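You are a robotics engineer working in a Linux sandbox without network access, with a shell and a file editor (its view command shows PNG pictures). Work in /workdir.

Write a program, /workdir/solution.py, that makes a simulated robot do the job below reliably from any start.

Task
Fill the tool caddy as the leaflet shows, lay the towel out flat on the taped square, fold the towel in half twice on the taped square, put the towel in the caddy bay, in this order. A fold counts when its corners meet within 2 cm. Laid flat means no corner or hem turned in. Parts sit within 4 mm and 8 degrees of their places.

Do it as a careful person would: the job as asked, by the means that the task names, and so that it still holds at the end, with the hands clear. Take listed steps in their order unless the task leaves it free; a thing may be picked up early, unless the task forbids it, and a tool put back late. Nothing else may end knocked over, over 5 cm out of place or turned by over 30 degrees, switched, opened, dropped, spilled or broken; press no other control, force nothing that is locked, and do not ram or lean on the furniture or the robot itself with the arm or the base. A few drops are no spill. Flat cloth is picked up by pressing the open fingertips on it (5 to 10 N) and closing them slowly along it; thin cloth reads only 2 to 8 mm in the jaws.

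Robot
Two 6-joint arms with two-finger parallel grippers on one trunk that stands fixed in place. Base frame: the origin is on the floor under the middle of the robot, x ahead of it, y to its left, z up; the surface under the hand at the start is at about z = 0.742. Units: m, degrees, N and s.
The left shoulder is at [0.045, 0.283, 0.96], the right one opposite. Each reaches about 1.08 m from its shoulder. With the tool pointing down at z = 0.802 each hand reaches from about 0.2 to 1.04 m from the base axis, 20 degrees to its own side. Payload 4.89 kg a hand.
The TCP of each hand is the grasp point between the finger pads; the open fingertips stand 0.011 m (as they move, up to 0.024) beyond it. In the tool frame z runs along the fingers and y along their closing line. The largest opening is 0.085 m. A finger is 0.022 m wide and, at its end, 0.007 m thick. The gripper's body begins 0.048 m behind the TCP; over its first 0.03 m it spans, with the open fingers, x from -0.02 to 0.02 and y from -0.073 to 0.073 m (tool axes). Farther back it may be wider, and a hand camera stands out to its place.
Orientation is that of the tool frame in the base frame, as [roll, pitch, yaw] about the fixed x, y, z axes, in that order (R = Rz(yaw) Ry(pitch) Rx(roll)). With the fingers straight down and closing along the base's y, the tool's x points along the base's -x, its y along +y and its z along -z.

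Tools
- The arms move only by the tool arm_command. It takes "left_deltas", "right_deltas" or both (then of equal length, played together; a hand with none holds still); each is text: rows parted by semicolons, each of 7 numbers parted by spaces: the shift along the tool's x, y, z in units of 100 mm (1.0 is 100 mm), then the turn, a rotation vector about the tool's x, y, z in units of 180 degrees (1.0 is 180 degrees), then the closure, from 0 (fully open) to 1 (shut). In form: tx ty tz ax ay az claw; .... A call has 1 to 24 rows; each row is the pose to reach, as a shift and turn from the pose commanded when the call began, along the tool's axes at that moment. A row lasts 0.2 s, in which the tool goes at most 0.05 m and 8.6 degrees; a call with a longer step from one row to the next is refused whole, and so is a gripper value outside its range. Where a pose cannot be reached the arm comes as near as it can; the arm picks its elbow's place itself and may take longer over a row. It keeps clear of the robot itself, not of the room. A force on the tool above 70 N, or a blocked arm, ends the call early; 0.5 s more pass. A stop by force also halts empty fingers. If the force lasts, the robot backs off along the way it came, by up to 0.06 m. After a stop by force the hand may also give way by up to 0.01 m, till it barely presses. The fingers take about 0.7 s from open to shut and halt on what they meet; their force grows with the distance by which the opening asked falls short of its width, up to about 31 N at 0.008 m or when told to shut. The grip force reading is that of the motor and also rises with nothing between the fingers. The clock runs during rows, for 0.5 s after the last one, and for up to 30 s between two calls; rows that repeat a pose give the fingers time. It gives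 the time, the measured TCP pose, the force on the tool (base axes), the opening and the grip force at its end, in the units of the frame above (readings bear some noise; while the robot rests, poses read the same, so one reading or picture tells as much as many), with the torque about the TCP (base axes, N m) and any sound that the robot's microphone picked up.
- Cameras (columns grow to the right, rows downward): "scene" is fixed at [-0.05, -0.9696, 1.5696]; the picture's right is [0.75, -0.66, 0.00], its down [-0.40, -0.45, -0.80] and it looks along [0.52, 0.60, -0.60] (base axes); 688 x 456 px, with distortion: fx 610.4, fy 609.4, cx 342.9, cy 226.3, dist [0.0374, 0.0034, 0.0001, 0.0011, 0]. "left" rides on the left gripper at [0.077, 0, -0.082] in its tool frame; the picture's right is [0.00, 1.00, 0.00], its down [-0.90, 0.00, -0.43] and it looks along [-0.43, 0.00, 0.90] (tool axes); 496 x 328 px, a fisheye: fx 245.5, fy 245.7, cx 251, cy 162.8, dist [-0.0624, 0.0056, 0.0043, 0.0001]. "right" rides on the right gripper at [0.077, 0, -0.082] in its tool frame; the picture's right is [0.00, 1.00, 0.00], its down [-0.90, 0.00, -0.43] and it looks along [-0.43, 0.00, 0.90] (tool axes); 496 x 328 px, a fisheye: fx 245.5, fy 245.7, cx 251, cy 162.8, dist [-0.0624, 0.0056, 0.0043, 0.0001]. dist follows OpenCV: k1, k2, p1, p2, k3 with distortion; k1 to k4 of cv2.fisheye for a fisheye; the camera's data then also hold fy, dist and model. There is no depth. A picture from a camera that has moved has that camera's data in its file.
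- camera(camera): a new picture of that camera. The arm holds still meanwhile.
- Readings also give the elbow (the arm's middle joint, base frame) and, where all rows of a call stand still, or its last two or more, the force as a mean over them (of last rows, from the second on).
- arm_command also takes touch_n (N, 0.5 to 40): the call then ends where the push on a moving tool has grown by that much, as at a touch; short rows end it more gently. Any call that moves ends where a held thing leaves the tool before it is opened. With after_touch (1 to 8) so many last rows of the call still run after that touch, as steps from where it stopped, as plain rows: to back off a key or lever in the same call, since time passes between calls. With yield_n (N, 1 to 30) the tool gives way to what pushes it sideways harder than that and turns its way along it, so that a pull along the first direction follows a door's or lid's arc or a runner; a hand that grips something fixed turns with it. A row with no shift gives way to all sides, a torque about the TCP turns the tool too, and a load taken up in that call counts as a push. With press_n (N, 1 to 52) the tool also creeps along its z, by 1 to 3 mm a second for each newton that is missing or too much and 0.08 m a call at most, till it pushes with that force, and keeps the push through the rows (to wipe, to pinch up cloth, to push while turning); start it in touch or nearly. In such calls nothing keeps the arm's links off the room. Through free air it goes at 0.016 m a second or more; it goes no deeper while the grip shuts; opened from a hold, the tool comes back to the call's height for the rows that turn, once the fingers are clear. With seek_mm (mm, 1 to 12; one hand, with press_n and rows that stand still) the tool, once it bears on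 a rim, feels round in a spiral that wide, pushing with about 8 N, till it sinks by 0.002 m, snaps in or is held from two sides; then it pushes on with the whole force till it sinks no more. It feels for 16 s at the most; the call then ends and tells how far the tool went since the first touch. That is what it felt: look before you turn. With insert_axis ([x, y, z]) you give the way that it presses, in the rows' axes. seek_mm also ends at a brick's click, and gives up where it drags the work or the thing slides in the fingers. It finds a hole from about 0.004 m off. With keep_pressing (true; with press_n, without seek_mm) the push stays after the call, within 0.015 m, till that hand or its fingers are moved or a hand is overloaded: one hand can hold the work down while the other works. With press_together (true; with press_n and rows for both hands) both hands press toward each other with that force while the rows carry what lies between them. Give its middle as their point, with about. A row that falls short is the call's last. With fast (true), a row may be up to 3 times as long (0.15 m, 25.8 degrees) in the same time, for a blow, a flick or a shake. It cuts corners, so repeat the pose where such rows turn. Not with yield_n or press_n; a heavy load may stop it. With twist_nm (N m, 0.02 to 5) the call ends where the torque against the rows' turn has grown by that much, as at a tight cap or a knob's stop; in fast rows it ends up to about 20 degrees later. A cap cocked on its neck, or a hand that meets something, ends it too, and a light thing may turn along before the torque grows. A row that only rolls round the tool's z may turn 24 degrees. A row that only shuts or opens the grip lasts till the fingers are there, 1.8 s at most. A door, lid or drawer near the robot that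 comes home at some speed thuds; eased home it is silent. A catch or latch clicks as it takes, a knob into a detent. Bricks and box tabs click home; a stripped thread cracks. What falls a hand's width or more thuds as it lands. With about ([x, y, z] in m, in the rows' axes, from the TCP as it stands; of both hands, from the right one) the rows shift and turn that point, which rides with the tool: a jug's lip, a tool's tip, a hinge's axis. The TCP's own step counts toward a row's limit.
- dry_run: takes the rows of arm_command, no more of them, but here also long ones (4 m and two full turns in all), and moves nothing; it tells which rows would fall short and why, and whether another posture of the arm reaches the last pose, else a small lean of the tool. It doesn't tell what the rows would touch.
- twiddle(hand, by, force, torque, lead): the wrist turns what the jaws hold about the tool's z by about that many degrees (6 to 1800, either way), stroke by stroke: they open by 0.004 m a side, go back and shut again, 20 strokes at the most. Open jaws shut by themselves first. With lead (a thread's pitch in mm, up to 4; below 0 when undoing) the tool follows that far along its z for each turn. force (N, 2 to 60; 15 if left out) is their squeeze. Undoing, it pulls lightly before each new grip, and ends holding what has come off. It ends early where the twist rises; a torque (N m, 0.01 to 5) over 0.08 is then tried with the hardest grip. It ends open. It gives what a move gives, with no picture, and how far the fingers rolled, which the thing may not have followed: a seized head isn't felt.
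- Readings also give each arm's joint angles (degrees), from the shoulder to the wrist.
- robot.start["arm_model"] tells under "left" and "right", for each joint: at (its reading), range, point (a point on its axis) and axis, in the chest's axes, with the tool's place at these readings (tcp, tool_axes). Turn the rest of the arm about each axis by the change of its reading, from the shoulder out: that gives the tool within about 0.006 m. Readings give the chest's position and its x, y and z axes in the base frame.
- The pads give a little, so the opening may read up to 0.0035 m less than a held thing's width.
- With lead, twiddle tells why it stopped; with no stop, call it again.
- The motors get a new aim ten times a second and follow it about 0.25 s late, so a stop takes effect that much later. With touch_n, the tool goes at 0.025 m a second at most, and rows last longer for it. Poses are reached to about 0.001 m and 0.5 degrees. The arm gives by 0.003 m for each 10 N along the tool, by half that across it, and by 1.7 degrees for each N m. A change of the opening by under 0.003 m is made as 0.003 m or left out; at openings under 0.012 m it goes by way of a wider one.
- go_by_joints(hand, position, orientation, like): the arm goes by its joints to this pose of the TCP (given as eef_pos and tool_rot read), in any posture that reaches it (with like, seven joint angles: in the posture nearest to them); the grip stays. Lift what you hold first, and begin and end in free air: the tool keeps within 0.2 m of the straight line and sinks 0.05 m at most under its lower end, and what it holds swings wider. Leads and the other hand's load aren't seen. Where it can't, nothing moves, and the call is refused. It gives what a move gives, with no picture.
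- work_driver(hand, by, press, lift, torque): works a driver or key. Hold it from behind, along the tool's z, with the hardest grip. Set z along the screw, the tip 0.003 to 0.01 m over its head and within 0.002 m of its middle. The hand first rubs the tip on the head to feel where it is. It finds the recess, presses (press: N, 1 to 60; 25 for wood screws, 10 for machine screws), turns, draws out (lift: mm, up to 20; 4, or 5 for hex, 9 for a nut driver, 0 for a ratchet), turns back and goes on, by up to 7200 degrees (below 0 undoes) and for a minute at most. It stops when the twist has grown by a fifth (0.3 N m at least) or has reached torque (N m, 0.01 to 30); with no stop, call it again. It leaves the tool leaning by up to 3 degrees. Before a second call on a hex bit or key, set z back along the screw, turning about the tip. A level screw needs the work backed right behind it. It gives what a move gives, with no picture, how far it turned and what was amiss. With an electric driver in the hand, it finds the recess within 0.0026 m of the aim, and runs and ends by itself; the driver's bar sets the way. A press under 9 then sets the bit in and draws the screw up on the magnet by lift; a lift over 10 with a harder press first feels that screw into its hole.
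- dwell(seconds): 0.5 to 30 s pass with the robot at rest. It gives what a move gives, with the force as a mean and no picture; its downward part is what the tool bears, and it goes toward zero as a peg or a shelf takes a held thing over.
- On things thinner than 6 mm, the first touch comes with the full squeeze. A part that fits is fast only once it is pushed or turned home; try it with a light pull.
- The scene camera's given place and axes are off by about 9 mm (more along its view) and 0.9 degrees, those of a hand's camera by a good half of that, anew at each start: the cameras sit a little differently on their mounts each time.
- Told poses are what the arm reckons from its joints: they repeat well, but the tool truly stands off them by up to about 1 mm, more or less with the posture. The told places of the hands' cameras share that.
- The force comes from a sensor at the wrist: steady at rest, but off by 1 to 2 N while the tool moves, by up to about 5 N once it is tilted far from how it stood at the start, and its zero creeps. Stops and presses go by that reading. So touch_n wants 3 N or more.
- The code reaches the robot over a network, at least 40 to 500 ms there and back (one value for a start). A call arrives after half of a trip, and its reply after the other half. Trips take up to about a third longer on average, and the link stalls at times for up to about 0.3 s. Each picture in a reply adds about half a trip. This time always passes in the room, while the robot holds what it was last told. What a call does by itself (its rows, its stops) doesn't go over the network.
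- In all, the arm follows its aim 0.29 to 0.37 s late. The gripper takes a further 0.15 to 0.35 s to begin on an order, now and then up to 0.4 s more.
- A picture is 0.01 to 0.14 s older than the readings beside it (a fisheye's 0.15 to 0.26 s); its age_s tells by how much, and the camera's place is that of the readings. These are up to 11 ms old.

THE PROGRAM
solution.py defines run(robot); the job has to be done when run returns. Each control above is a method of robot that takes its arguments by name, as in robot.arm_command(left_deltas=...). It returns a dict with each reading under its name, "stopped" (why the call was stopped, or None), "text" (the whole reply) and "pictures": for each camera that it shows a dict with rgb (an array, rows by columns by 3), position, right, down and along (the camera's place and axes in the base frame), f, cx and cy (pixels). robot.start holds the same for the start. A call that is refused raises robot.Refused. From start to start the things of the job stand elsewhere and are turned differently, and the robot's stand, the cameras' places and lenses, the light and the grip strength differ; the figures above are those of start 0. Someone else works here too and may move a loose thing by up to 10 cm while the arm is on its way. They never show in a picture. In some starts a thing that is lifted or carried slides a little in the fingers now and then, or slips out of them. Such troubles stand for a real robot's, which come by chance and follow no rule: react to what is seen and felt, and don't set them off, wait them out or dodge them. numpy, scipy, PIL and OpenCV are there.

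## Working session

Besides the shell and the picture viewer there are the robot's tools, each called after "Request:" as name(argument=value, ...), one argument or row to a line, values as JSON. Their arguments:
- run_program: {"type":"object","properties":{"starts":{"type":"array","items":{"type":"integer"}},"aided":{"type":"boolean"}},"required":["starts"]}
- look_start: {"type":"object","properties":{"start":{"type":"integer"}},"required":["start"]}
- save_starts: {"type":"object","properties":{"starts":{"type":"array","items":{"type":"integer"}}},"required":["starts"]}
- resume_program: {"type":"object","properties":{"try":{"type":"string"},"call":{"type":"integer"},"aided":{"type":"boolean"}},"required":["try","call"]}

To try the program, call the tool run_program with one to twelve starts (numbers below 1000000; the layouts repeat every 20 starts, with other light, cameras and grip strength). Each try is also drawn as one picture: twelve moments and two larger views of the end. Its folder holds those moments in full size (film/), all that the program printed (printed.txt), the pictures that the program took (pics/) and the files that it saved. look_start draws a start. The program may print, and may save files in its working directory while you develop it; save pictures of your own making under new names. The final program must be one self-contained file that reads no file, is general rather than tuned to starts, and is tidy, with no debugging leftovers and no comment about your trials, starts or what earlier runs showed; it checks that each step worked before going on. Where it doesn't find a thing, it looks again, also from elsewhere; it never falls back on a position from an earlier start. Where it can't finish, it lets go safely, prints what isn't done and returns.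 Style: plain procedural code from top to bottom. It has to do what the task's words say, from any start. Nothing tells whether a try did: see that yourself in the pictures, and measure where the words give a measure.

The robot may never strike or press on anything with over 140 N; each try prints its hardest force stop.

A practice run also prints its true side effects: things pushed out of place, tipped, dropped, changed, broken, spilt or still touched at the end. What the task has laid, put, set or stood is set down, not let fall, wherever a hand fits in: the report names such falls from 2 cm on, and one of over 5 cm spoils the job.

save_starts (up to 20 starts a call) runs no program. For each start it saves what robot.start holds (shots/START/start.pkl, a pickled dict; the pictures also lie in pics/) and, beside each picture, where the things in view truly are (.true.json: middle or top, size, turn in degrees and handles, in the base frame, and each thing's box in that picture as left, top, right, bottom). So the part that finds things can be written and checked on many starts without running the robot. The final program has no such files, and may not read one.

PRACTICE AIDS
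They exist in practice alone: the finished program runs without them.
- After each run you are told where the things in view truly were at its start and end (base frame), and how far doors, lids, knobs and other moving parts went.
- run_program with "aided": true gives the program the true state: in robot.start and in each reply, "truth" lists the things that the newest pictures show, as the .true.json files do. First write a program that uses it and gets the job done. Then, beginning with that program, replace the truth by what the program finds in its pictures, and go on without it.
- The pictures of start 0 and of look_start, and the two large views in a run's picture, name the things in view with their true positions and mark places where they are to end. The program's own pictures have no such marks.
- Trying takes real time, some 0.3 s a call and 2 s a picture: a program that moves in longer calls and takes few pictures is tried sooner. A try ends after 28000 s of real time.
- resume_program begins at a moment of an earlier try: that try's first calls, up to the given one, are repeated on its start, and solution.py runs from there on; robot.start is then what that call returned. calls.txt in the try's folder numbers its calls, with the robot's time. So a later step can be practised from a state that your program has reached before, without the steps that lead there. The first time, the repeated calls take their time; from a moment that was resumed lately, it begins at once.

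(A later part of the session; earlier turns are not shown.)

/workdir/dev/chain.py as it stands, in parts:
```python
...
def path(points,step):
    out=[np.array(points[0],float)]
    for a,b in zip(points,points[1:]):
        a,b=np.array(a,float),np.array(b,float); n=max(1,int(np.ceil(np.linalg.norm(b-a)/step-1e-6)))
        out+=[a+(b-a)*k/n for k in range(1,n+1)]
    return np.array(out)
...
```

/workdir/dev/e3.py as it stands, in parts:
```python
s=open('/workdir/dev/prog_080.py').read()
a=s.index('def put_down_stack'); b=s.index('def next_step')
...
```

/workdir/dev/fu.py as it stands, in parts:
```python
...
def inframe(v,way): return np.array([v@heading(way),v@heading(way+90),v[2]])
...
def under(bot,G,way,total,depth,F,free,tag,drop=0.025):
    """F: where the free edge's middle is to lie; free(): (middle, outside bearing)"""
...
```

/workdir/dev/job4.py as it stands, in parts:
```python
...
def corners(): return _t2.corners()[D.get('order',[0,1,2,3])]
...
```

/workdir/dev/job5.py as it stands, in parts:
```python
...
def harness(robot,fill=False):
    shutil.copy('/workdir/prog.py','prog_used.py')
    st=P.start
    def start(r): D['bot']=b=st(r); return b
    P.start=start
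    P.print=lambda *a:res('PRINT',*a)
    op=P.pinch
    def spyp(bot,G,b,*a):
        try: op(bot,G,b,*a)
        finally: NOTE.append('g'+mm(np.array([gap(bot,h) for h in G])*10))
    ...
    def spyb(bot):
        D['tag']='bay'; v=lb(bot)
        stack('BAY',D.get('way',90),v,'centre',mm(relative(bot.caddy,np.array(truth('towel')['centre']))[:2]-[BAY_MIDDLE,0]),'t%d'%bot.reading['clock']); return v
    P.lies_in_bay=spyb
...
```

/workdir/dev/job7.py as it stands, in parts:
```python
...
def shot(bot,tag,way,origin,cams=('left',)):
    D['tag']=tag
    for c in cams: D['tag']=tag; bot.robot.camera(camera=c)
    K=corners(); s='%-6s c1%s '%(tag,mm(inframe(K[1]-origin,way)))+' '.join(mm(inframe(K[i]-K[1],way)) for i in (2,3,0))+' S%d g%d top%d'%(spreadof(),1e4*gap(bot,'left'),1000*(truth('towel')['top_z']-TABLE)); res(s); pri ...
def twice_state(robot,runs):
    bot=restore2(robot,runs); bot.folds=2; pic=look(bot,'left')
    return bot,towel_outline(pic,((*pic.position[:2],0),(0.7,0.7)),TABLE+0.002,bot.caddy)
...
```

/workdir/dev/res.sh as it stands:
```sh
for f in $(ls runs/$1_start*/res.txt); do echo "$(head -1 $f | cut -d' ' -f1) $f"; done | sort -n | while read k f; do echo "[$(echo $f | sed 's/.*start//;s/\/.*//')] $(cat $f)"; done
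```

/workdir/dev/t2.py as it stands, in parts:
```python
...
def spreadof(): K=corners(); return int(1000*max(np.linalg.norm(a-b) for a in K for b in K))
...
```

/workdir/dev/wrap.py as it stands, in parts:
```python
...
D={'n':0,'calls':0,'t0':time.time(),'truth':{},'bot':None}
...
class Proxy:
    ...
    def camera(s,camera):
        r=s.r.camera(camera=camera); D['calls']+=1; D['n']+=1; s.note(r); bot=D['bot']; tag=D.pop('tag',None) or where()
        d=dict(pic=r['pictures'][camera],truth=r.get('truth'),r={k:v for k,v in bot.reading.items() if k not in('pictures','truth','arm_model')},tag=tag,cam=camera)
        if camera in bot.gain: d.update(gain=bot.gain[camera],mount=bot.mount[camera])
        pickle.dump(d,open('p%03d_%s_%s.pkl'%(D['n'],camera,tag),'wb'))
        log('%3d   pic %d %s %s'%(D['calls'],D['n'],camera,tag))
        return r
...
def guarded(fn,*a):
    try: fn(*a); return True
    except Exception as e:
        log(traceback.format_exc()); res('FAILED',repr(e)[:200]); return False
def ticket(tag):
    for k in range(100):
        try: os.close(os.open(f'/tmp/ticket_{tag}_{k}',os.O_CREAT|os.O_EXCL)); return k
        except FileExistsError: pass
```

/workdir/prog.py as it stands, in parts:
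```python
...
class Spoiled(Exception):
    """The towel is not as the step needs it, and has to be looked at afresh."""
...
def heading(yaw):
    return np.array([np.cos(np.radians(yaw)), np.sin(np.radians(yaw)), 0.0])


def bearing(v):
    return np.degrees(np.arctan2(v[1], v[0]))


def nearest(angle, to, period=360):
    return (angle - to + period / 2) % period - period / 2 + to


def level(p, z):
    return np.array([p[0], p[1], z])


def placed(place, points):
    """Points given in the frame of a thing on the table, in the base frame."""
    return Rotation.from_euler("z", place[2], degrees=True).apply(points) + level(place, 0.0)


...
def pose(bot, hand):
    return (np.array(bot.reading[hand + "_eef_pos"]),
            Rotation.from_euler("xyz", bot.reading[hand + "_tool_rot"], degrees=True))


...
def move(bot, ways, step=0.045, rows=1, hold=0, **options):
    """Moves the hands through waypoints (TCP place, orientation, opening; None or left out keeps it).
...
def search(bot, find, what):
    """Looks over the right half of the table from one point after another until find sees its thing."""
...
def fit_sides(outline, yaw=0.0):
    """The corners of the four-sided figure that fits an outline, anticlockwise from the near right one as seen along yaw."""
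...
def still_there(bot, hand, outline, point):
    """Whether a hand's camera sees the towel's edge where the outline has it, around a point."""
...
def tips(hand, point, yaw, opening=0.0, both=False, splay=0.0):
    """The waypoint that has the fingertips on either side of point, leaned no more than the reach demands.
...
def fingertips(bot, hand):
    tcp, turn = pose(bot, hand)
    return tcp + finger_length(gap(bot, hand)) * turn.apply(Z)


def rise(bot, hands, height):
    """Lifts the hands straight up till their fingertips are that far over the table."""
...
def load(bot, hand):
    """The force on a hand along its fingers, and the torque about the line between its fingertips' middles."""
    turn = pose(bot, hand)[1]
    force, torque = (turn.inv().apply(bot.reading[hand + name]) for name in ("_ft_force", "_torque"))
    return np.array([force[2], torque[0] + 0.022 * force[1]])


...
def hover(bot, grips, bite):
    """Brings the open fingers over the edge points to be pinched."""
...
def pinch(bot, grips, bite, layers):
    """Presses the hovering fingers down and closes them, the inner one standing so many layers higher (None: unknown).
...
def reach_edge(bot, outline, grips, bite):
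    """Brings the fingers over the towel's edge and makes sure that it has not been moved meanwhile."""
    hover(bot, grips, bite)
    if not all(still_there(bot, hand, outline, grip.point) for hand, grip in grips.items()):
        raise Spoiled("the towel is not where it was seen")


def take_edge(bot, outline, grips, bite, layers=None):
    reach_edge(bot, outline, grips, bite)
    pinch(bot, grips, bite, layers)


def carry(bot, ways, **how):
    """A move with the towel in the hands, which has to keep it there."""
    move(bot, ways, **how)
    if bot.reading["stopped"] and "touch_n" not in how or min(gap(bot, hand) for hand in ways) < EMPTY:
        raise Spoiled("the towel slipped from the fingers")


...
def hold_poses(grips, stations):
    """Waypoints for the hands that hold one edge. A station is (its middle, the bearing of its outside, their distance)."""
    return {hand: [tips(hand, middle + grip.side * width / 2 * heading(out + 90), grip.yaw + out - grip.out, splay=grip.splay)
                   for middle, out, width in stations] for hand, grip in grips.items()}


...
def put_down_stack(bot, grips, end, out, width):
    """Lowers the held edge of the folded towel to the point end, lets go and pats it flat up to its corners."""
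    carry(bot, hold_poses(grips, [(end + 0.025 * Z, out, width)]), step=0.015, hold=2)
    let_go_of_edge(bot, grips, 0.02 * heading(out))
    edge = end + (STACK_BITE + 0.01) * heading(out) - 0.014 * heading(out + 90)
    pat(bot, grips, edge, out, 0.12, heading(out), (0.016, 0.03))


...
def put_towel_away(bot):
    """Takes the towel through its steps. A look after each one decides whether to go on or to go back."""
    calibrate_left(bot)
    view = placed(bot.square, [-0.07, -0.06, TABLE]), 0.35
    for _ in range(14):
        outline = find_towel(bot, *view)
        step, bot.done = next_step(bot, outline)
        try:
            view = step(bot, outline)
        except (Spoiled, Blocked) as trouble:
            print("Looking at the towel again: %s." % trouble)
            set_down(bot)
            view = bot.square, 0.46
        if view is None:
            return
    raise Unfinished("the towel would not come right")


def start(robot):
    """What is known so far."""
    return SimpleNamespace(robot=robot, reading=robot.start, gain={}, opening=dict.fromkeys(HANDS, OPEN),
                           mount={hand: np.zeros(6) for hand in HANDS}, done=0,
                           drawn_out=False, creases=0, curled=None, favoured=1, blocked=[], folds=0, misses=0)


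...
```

```bash
cd /workdir; cp dev/prog_080.py prog.py; cat > dev/o42.py <<'EOF'
import sys,glob,re,pickle; sys.path.insert(0,'/workdir')
from prog import *
rows=[]
for dr in sorted(glob.glob('/workdir/runs/07[19]_start*')+glob.glob('/workdir/runs/0[56]?_start*')):
    try: t=open(dr+'/res.txt').read().splitlines()
    except: continue
    tw=[l for l in t if 'TWICE' in l]; b=[l for l in t if 'BAY' in l]
    if len(tw)!=1 or len(b)!=1: continue
    v=lambda l:np.array([eval(x) for x in re.findall(r'\[[-0-9]+,[-0-9]+,[-0-9]+\]',l)[:3]])
    T={}
    for g in sorted(glob.glob(dr+'/p*.pkl')):
        for q in pickle.load(open(g,'rb')).get('truth') or []: T[q['name']]=q
    c=T['tool caddy']; a=c['yaw']+90; bay=np.array(c['centre'])-0.037*heading(a); out=nearest(a,0,90)
    p=level(bay,0.77)+0.012*heading(out)-0.0125*heading(out+90)
    turn=tips('left',p,out-90)[1]; z=turn.apply(Z)
    sq=T['taped square']; sq=sq.get('top') or sq['centre']
    q=np.array([np.clip(.58,sq[0]-.025,sq[0]+.035)+0.09,sq[1]+0.03,0.745]); z0=tips('left',q,-60,0.076,True)[1].apply(Z)
    s=int(dr.split('start')[1])
    try: d=(v(b[0])-v(tw[0]))[:,:2].tolist()
    except: continue
    rows.append((s%20,dr[-12:],'out%4d'%out,'side%4d fwd%4d'%(np.degrees(np.arcsin(-z@heading(out+90))),np.degrees(np.arcsin(z@heading(out)))),'pick%4d'%np.degrees(np.arcsin(-z0@heading(120))),d,re.search(r'S\d+(/\d+)?',tw[0])[0],re.search(r'S\d+(/\d+)?',b[0])[0],re.findall(r'g\[\d+\]',b[0])))
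for r in sorted(rows): print(*r)
EOF
python3 dev/o42.py
```

```text
0 052_start460 out  -3 side   0 fwd   0 pick   0 [[13, 8], [10, -39], [12, -49]] S9/12 S50/50 ['g[64]']
0 071_start460 out  -3 side   0 fwd   0 pick   0 [[8, 4], [-3, -2], [-2, -7]] S8/11 S14/14 ['g[56]']
0 079_start540 out  -3 side   0 fwd   0 pick   0 [[7, 7], [8, -1], [10, -5]] S12/15 S11/12 ['g[64]']
1 059_start401 out  -3 side   0 fwd   0 pick   0 [[13, 7], [9, -3], [13, -3]] S5/12 S16/16 ['g[84]']
1 065_start421 out  -3 side   0 fwd   0 pick   0 [[12, -9], [32, -11], [36, -12]] S4/10 S35/35 []
1 071_start421 out  -3 side   0 fwd   0 pick   0 [[6, 6], [2, 3], [3, -2]] S10/12 S13/13 ['g[72]']
1 079_start541 out  -3 side   0 fwd   0 pick   0 [[8, 6], [7, 1], [6, 2]] S7/12 S7/11 ['g[69]']
2 052_start562 out  19 side   0 fwd   0 pick   0 [[6, 6], [2, 0], [3, 0]] S27/27 S28/28 ['g[60]']
2 059_start422 out  19 side   0 fwd   0 pick   0 [[2, -8], [-5, -20], [-3, -20]] S34/36 S44/46 ['g[60]']
2 065_start502 out  19 side   0 fwd   0 pick   0 [[28, -4], [32, -14], [32, -19]] S12/23 S30/31 []
2 065_start522 out  19 side   0 fwd   0 pick   0 [[5, 5], [2, 0], [2, -3]] S33/35 S35/35 []
2 071_start502 out  19 side   0 fwd   0 pick   0 [[1, 2], [-1, -4], [20, -7]] S33/35 S33/33 ['g[65]']
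2 071_start522 out  19 side   0 fwd   0 pick   0 [[7, 10], [7, 2], [1, -9]] S30/33 S31/31 ['g[67]']
2 079_start542 out  19 side   0 fwd   0 pick   0 [[1, -2], [-6, -8], [-6, -11]] S5/12 S15/17 ['g[68]']
3 052_start463 out  -2 side   0 fwd   0 pick   0 [[-13, 11], [-21, 6], [-22, 0]] S33/33 S12/13 ['g[51]']
3 059_start423 out  -2 side   0 fwd   0 pick   0 [[-2, -4], [-5, -11], [-3, -14]] S12/16 S19/21 ['g[68]']
3 059_start483 out  -2 side   0 fwd   0 pick   0 [[6, 2], [9, -3], [12, -2]] S11/15 S10/10 ['g[40]']
3 065_start503 out  -2 side   0 fwd   0 pick   0 [[4, 8], [3, 1], [4, -1]] S7/12 S14/14 []
3 079_start543 out  -2 side   0 fwd   0 pick   0 [[-14, -19], [-12, -18], [-8, -18]] S7/13 S25/25 ['g[73]']
4 059_start404 out -13 side   0 fwd   0 pick   0 [[8, 8], [12, 7], [12, 2]] S7/12 S20/20 ['g[109]']
4 065_start424 out -13 side   0 fwd   0 pick   0 [[-3, 3], [-5, 4], [3, 3]] S10/12 S8/8 []
4 079_start544 out -13 side   0 fwd   0 pick   0 [[-4, -9], [-7, -10], [-5, -12]] S18/19 S13/14 ['g[64]']
5 065_start405 out  -4 side   0 fwd   0 pick   0 [[7, 8], [4, -1], [9, -1]] S15/19 S21/22 []
5 071_start405 out  -4 side   0 fwd   0 pick   0 [[9, 10], [9, 8], [8, 4]] S11/16 S20/20 ['g[68]']
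6 052_start526 out  -2 side   0 fwd   0 pick   0 [[-1, -7], [-5, -13], [4, -27]] S29/29 S18/18 ['g[76]']
6 052_start546 out  -2 side   0 fwd   0 pick   0 [[4, 1], [-5, -4], [-4, -6]] S8/12 S13/15 ['g[81]']
6 071_start546 out  -2 side   0 fwd   0 pick   0 [[17, 3], [18, -1], [21, -2]] S12/17 S19/19 ['g[60]']
6 079_start546 out  -2 side   0 fwd   0 pick   0 [[6, 3], [9, 0], [13, -4]] S17/20 S13/15 ['g[68]']
7 052_start547 out -10 side   0 fwd   0 pick   0 [[8, 0], [9, 1], [10, -1]] S9/15 S18/18 ['g[65]']
7 071_start527 out -10 side   0 fwd   0 pick   0 [[10, 8], [7, 7], [10, 3]] S10/13 S19/19 ['g[66]']
7 079_start547 out -10 side   0 fwd   0 pick   0 [[0, -2], [-2, -6], [0, -7]] S9/13 S12/15 ['g[80]']
8 059_start408 out   3 side   0 fwd   0 pick   0 [[12, 9], [-5, -1], [4, 1]] S25/26 S38/38 ['g[64]']
8 079_start548 out   3 side   0 fwd   0 pick   0 [[4, 2], [1, 0], [2, -7]] S12/13 S7/8 ['g[73]']
9 065_start409 out   0 side   0 fwd   0 pick   0 [[-1, -1], [-3, -7], [0, 23]] S147/147 S162/162 []
9 071_start409 out   0 side   0 fwd   0 pick   0 [[6, 2], [2, -3], [4, -8]] S10/13 S14/16 ['g[77]']
9 079_start549 out   0 side   0 fwd   0 pick   0 [[5, -1], [-1, -6], [4, -9]] S8/15 S13/14 ['g[48]']
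10 059_start410 out  -4 side   0 fwd   0 pick   0 [[6, 6], [-4, -2], [-3, -1]] S18/20 S27/28 ['g[53]']
10 065_start430 out  -4 side   0 fwd   0 pick   0 [[3, 3], [12, 7], [14, 2]] S9/12 S23/23 []
10 071_start430 out  -4 side   0 fwd   0 pick   0 [[11, 13], [4, 11], [9, 7]] S12/14 S22/22 ['g[80]']
10 079_start550 out  -4 side   0 fwd   0 pick   0 [[4, 2], [-1, -6], [1, -5]] S11/13 S19/21 ['g[72]']
11 065_start411 out  -1 side   0 fwd   0 pick   0 [[-6, 5], [0, 9], [3, 11]] S7/12 S8/9 []
11 079_start551 out  -1 side   0 fwd   0 pick   0 [[7, 6], [7, 0], [7, -2]] S9/13 S15/20 ['g[60]']
12 065_start432 out  -4 side   0 fwd   0 pick   0 [[3, 6], [8, 2], [9, 0]] S9/13 S17/17 []
12 071_start432 out  -4 side   0 fwd   0 pick   0 [[6, 0], [-4, -2], [0, -3]] S8/13 S10/11 ['g[65]']
13 059_start413 out   7 side   0 fwd   0 pick   0 [[-1, 0], [-6, -6], [-5, -5]] S17/19 S15/15 ['g[76]']
14 065_start414 out   3 side   0 fwd   0 pick   0 [[7, 11], [8, 6], [13, 4]] S6/12 S17/17 []
15 059_start415 out   0 side   0 fwd   0 pick   0 [[7, 5], [10, 7], [15, 2]] S6/11 S16/17 ['g[48]']
16 052_start416 out  -2 side   0 fwd   0 pick   0 [[7, 1], [5, -6], [7, -6]] S10/12 S11/13 ['g[48]']
17 059_start417 out   4 side   0 fwd   0 pick   0 [[6, 7], [6, 4], [10, 2]] S11/13 S12/13 ['g[76]']
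18 065_start418 out   1 side   0 fwd   0 pick   0 [[5, 12], [4, 10], [7, 2]] S6/11 S10/11 []
19 071_start419 out   0 side   0 fwd   0 pick   0 [[9, 9], [4, 5], [2, -5]] S7/11 S13/14 ['g[72]']
```

```bash
cd /workdir; cat runs/088_start657/res.txt runs/088_start650/res.txt | cut -c1-170; for r in 088; do bash dev/res.sh $r | grep "ONCE\|lay\|^\[" | cut -c1-150; done; for s in 612 613 617 618 622 625; do echo $s $(wc -l < runs/080_start$s/calls.txt) $(cat runs/080_start$s/printed.txt); done; cat dev/raw.py
```

```text
6
lay z[1,1,2,1] open 0.97 top 12 a1.018 hem32 g[28,28] curl ->fold_first
  ONCE  [-17,-8,2] [-12,-2,2] top 16 len [174,178] at [-50,-39] ->fold_second g[28,24]
  TWICE [-8,16,3] [-9,23,18] [-20,-1,6] S26/29 ->stow g[43,32] share0.09 z[51]
  FAR [6,11,2,-1]
  TWICE [-8,17,3] [-9,23,18] [-19,-1,7] S25/29 ->stow
  BAY   [-7,18,7] [-13,24,25] [-30,-6,7] S34/39 True centre [-5,15] t292 g[24]
PRINT The caddy is filled, and the towel lies in its bay, folded twice.
11
lay z[1,4,1,3] open 0.98 top 10 a1.018 hem32 g[23,32] curl ->fold_first
  ONCE  [7,-1,0] [-3,-1,1] top 16 len [176,178] at [-24,-40] ->fold_second g[29,29]
  TWICE [-1,-8,2] [8,6,12] [-1,19,8] S27/27 ->stow g[84,41] share0.00 z[53]
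  FAR [-2,5,-1,-1]
  TWICE [0,-8,2] [8,6,12] [0,16,9] S24/25 ->stow
PRINT Looking at the towel again: the fingers closed without the towel.
  TWICE [0,-9,2] [7,5,12] [-2,15,10] S24/25 ->stow g[0]
  BAY   [-1,-9,5] [0,6,17] [-32,-1,16] S32/33 True centre [-4,14] t245 g[20]
PRINT The caddy is filled, and the towel lies in its bay, folded twice.
[644] 0
lay z[2,1,1,2] open 0.98 top 10 a1.029 hem32 g[29,29] curl ->fold_first
  ONCE  [-5,2,1] [-6,5,2] top 12 len [178,180] at [28,5] ->fold_second g[26,26]
[647] 1
lay z[1,1,1,2] open 0.99 top 10 a1.029 hem32 drawn hem32 g[36,36] curl ->fold_first
  ONCE  [3,5,1] [2,6,2] top 12 len [175,179] at [-20,-9] ->fold_second g[29,31]
[643] 2
lay z[2,1,1,1] open 0.98 top 10 a1.031 hem32 g[23,23] curl ->fold_first
  ONCE  [2,3,1] [-1,2,2] top 13 len [179,180] at [31,8] ->fold_second g[21,23]
lay z[3,1,1,23] open 0.39 top 37 a0.413 hem02 g[21,23] ->spread
lay z[2,1,2,8] open 0.45 top 41 a0.473 hem12 g[23,31] ->spread
lay z[2,1,4,29] open 0.57 top 57 a0.607 hem12 g[36,29] ->spread
lay z[2,1,4,29] open 0.57 top 57 a0.607 hem03 ->spread
lay z[2,1,4,29] open 0.57 top 57 a0.607 hem03 ->spread
lay z[2,1,4,29] open 0.57 top 57 a0.607 hem03 ->spread
lay z[2,1,4,29] open 0.57 top 57 a0.609 hem03 ->spread
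lay z[2,1,4,29] open 0.57 top 57 a0.607 hem03 ->spread
lay z[2,1,4,29] open 0.57 top 57 a0.608 hem03 ->spread
lay z[2,1,4,29] open 0.57 top 57 a0.607 hem03 ->spread
lay z[2,1,4,29] open 0.57 top 57 a0.609 hem03 ->spread
PRINT Stopped because the towel would not come right. Not done: laying the towel flat; the first fold; the second fold; putting the towel in the bay.
[655] 3
lay z[1,1,1,2] open 0.99 top 10 a1.026 hem32 g[29,24] curl ->fold_first
  ONCE  [-3,4,1] [-1,5,2] top 13 len [177,178] at [22,-30] ->fold_second g[24,24]
[659] 4
lay z[1,1,1,2] open 0.98 top 11 a1.022 hem32 g[27,45] curl ->fold_first
  ONCE  [4,2,1] [-2,4,2] top 13 len [177,181] at [-26,-41] ->fold_second g[24,24]
[653] 5
lay z[1,1,1,1] open 0.98 top 10 a1.025 hem32 g[30,34] curl ->fold_first
  ONCE  [1,-2,1] [-9,0,2] top 14 len [180,180] at [29,-31] ->fold_second g[23,34]
[657] 6
lay z[1,1,2,1] open 0.97 top 12 a1.018 hem32 g[28,28] curl ->fold_first
  ONCE  [-17,-8,2] [-12,-2,2] top 16 len [174,178] at [-50,-39] ->fold_second g[28,24]
[640] 7
lay z[1,1,1,3] open 0.94 top 16 a0.990 hem32 g[32,36] ->spread
lay z[2,2,1,2] open 0.99 top 12 a1.025 hem01 g[27,32] curl ->fold_first
  ONCE  [-1,-2,2] [-5,2,1] top 8 len [183,178] at [-25,-37] ->fold_second g[24,27]
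[648] 8
lay z[1,1,1,1] open 0.98 top 11 a1.037 hem32 g[27,36] curl ->fold_first
  ONCE  [-3,2,1] [-6,1,2] top 12 len [181,181] at [-22,-31] ->fold_second g[24,27]
[652] 9
lay z[1,5,1,2] open 0.99 top 10 a1.028 hem32 g[23,26] curll ->uncurl
lay z[1,4,1,2] open 0.99 top 9 a1.030 g[0] ->fold_first
  ONCE  [1,3,1] [-4,3,2] top 9 len [180,177] at [37,-33] ->fold_second g[26,23]
[642] 10
lay z[1,6,1,4] open 0.98 top 10 a1.028 hem32 drawn hem32 g[27,68] curll ->uncurl
lay z[1,6,1,4] open 0.99 top 7 a1.032 g[27] ->fold_first
  ONCE  [-3,-5,2] [-13,4,2] top 15 len [176,180] at [54,43] ->fold_second g[23,23] missl
[650] 11
lay z[1,4,1,3] open 0.98 top 10 a1.018 hem32 g[23,32] curl ->fold_first
  ONCE  [7,-1,0] [-3,-1,1] top 16 len [176,178] at [-24,-40] ->fold_second g[29,29]
612 328 Looking at the towel again: the fingers closed without the towel. Looking at the towel again: the fingers closed without the towel. The caddy is filled, and the towel lies in its bay, folded twice.
613 232 The caddy is filled, and the towel lies in its bay, folded twice.
617 229 The caddy is filled, and the towel lies in its bay, folded twice.
618 275 The caddy is filled, and the towel lies in its bay, folded twice.
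622 254 The caddy is filled, and the towel lies in its bay, folded twice.
625 225 The caddy is filled, and the towel lies in its bay, folded twice.
import sys,glob,pickle,cv2,numpy as np,os,re
sys.path.insert(0,'/workdir/dev')
# raw.py cols scale 'runglob:regex' ...   (raw pictures side by side) 
cols=int(sys.argv[1]); sc=float(sys.argv[2]); ims=[]
for a in sys.argv[3:]:
    run,rx=a.split(':')
    for dr in sorted(glob.glob('/workdir/runs/'+run),key=lambda s:int(s.split('start')[1])):
        for f in sorted(glob.glob(dr+'/p*.pkl')):
            if not re.search(rx,os.path.basename(f)): continue
            d=pickle.load(open(f,'rb')); im=d['pic']['rgb'][...,::-1].copy()
            if d['cam']=='scene': im=im[40:328+40,60:496+60] if not os.environ.get('CROP') else cv2.resize(im[eval(os.environ['CROP'])],(496,328),interpolation=cv2.INTER_CUBIC)
            im=cv2.resize(im,None,fx=sc,fy=sc,interpolation=cv2.INTER_AREA if sc<1 else cv2.INTER_CUBIC)
            cv2.putText(im,dr.split('start')[1]+' '+os.path.basename(f)[5:-4],(3,14),0,0.5,(0,255,255),1); ims.append(im)
while len(ims)%cols: ims.append(np.zeros_like(ims[0]))
cv2.imwrite('/workdir/v/a.png',np.vstack([np.hstack(ims[i:i+cols]) for i in range(0,len(ims),cols)]))
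```

```bash
cd /workdir; cat > dev/job9.py <<'EOF'
import sys; sys.path.insert(0,'/workdir/dev')
from job7 import *
def trace(bot,tag,way,cam='left'):
    D['tag']=tag; bot.robot.camera(camera=cam); K=corners(); t=fingertips(bot,'left')
    s='%-7s tipz %d  '%(tag,1000*(t[2]-TABLE))+' '.join(mm(inframe(K[i]-t,way)) for i in (1,2,3,0))+' S%d g%d'%(spreadof(),1e4*gap(bot,'left')); res(s); print(s)
def stow_test(bot,o,inset=0.075,bite=0.060,height=0.025,pull=0.02,over=0.0,opening=0.05,splay=0,shots=True,backs=(0.016,0.03)):
    corners_=fit_sides(o,SPINE); first,out=bearing(corners_[2]-corners_[1])-90,nearest(bot.caddy[2],0,90)
    point=corners_[1]+inset*heading(first+90)
    G={"left":SimpleNamespace(point=point,out=first,yaw=first-90,side=0,splay=0)}
    hover(bot,G,bite); P.pinch(bot,G,bite,4)
    if shots: trace(bot,'pinch',first)
    tip,back,ahead,hang=fingertips(bot,"left"),-heading(first),heading(out),TOWEL[1]/2-bite
    bay=placed(bot.caddy,[BAY_MIDDLE,0,BAY_FLOOR])-(TOWEL[0]/4-inset)*heading(out+90)
    foot,lifted=bay-TOWEL[1]/4*ahead,tip+hang*(Z+0.6*back)
    way=[(tip+0.04*Z+0.01*back,first,0),(tip+0.07*Z+0.035*back,first,0),(lifted,first,0),(lifted+0.07*Z,first,0),(foot+(hang+0.07)*Z,out,0)]
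    move(bot,hold_poses(G,way),step=0.025,hold=3)
    if shots: trace(bot,'hang',out)
    G['left'].splay=splay
    move(bot,hold_poses(G,[(p,out,0) for p in (foot+(hang+0.01)*Z,foot+hang*(0.55*ahead+0.75*Z))]),step=0.015)
    if shots: trace(bot,'half',out)
    end=foot+(hang+over)*ahead
    move(bot,hold_poses(G,[(end+height*Z,out,0)]),step=0.015,hold=2)
    trace(bot,'end',out)
    move(bot,{'left':[(pose(bot,'left')[0]+pull*ahead,None,opening)]},hold=3)
    if shots: trace(bot,'open',out)
    rise(bot,G,0.07); G['left'].splay=0; shot(bot,'let go',out,bay)
    if backs:
        P.pat(bot,G,end+(bite+0.01)*ahead-(inset-0.02)*heading(out+90),out,0,ahead,backs); shot(bot,'pat',out,bay)
EOF
cat > solution.py <<'EOF'
import sys; sys.path.insert(0,'/workdir/dev')
from job9 import *
def go(robot):
    bot,o=twice_state(robot,'071*'); stow_test(bot,o,backs=())
def run(robot): guarded(go,robot)
EOF
```

```text
(no output)
```

Request:
resume_program(
  try="071_start430",
  call=116,
  aided=true,
)

```text
start 430: the program ran to its end; ended at 226 s after 19 calls; force stops 0; side effects: none; picture: runs/094_start430/film.png
truly, at the start (base frame, m): tool caddy middle [0.629, -0.278, 0.756], turned -94.0 degrees; agate mortar middle [0.527, -0.475, 0.761], turned -90.0 degrees; brass sieve middle [0.6, -0.475, 0.76], turned -90.0 degrees; agate pestle middle [0.658, -0.475, 0.783], turned -90.0 degrees; powder brush middle [0.709, -0.475, 0.797], turned -90.0 degrees; micro spatula middle [0.76, -0.475, 0.802], turned -90.0 degrees; towel middle [0.677, 0.07, 0.758], its own corners [[0.62, 0.022, 0.743], [0.6, 0.106, 0.754], [0.714, 0.229, 0.743], [0.776, -0.017, 0.743]], 36% lying open; taped square top [0.7, 0.11, 0.742], turned -90.0 degrees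; caddy bay top [0.593, -0.275, 0.746], turned -94.0 degrees; white drying tray middle [0.64, -0.475, 0.754], turned -90.0 degrees; grinding kit leaflet middle [0.972, -0.339, 0.875], turned -87.0 degrees
truly, at the end (base frame, m): tool caddy middle [0.629, -0.278, 0.756], turned -94.0 degrees; agate mortar middle [0.527, -0.475, 0.761], turned -90.0 degrees; brass sieve middle [0.6, -0.475, 0.76], turned -90.0 degrees; agate pestle middle [0.658, -0.475, 0.783], turned -90.0 degrees; powder brush middle [0.709, -0.475, 0.797], turned -90.0 degrees; micro spatula middle [0.76, -0.475, 0.802], turned -90.0 degrees; towel middle [0.596, -0.275, 0.754], its own corners [[0.664, -0.358, 0.757], [0.661, -0.36, 0.747], [0.668, -0.358, 0.748], [0.667, -0.357, 0.755]], 24% lying open; taped square top [0.7, 0.11, 0.742], turned -90.0 degrees; caddy bay top [0.593, -0.275, 0.746], turned -94.0 degrees; white drying tray middle [0.64, -0.475, 0.754], turned -90.0 degrees; grinding kit leaflet middle [0.972, -0.339, 0.875], turned -87.0 degrees
pinch   tipz 1  [42,-51,-1] [45,-44,-1] [37,-49,39] [19,-60,47] S56 g92
hang    tipz 155  [44,-37,-18] [46,-32,-8] [35,-49,32] [34,-46,35] S54 g53
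half    tipz 67  [51,-31,-11] [50,-30,-4] [35,-48,29] [35,-45,34] S49 g53
end     tipz 28  [42,-29,-23] [40,-32,-15] [33,-51,34] [31,-49,42] S68 g53
open    tipz 30  [42,-66,-26] [49,-64,-26] [47,-63,-16] [43,-64,-11] S16 g496
let go c1[75,-67,1] [7,2,1] [6,3,8] [3,2,10] S10 g496 top35
```

```bash
cd /workdir; cat > dev/e4.py <<'EOF'
s=open('/workdir/dev/prog_080.py').read()
def rep(a,b):
    global s
    assert s.count(a)==1,(a,s.count(a)); s=s.replace(a,b)
rep('''    """Lowers the held edge of the folded towel to the point end, lets go and pats it flat up to its corners."""
    carry(bot, hold_poses(grips, [(end + 0.025 * Z, out, 0)]), step=0.015, hold=2)
''','''    """Lowers the held edge of the folded towel over the point end, lets go and pats it flat up to its corners.

    The pinch makes the lowest corner droop. It has to be still in the air when it springs open, or it tucks under.
    """
    carry(bot, hold_poses(grips, [(end - 0.005 * heading(out) + 0.042 * Z, out, 0)]), step=0.015, hold=2)
''')
rep('''    """Brings the fingers over the towel's edge and makes sure that it has not been moved meanwhile."""
    hover(bot, grips, bite)
    if not all(still_there(bot, hand, outline, grip.point) for hand, grip in grips.items()):
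        raise Spoiled("the towel is not where it was seen")
''','''    """Brings the fingers over the towel's edge and makes sure that it has not been moved meanwhile.

    An edge that stands high looks displaced from close by, so a doubt is dropped once the towel is found there again.
    """
    hover(bot, grips, bite)
    middle = outline.mean(axis=0)
    found_again, bot.doubted = bot.doubted is not None and np.linalg.norm(middle - bot.doubted) < 0.005, None
    if not found_again and not all(still_there(bot, hand, outline, grip.point) for hand, grip in grips.items()):
        bot.doubted = middle
        raise Spoiled("the towel is not where it was seen")
''')
rep("drawn_out=False, creases=0,","doubted=None, drawn_out=False, creases=0,")
rep("for _ in range(14):","for _ in range(12):")
open('/workdir/prog.py','w').write(s)
EOF
python3 dev/e4.py; python3 -c "import prog"
sed -i "s/stack('BAY',D.get('way',90),v/stack('BAY',nearest(bot.caddy[2],0,90),v/" dev/job5.py
cat > solution.py <<'EOF'
import sys; sys.path.insert(0,'/workdir/dev')
from job5 import *
def run(robot):
    D['pats']=True; print(ticket('am'),file=open('res.txt','a')); harness(robot,fill=False)
EOF
grep -n "def res" -A3 dev/*.py | head -12; grep -n "^def guarded" -A6 dev/wrap.py
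```

```text
dev/ba.py:34:  def resid(x):
dev/ba.py-35-    out=[]
dev/ba.py-36-    for k,(st,t,pose,obs,rad) in enumerate(data):
dev/ba.py-37-        y=x[6+9*k:15+9*k]; H=holes(pose+y[:3],HY+x[:5],0.77+x[5])
--
dev/fu.py:35:def restore(robot,tag,runs):
dev/fu.py-36-    """find the try this was resumed from by the clock"""
dev/fu.py-37-    for f in sorted(glob.glob('/workdir/runs/%s/p*_left_%s.pkl'%(runs,tag))):
dev/fu.py-38-        d=pickle.load(open(f,'rb'))
--
dev/job6.py:21:def resumed(robot,runs='052*'):
dev/job6.py-22-    bot=restore(robot,'twice',runs); bot.folds=2
56:def guarded(fn,*a):
57-    try: fn(*a); return True
58-    except Exception as e:
59-        log(traceback.format_exc()); res('FAILED',repr(e)[:200]); return False
60-def ticket(tag):
61-    for k in range(100):
62-        try: os.close(os.open(f'/tmp/ticket_{tag}_{k}',os.O_CREAT|os.O_EXCL)); return k
```

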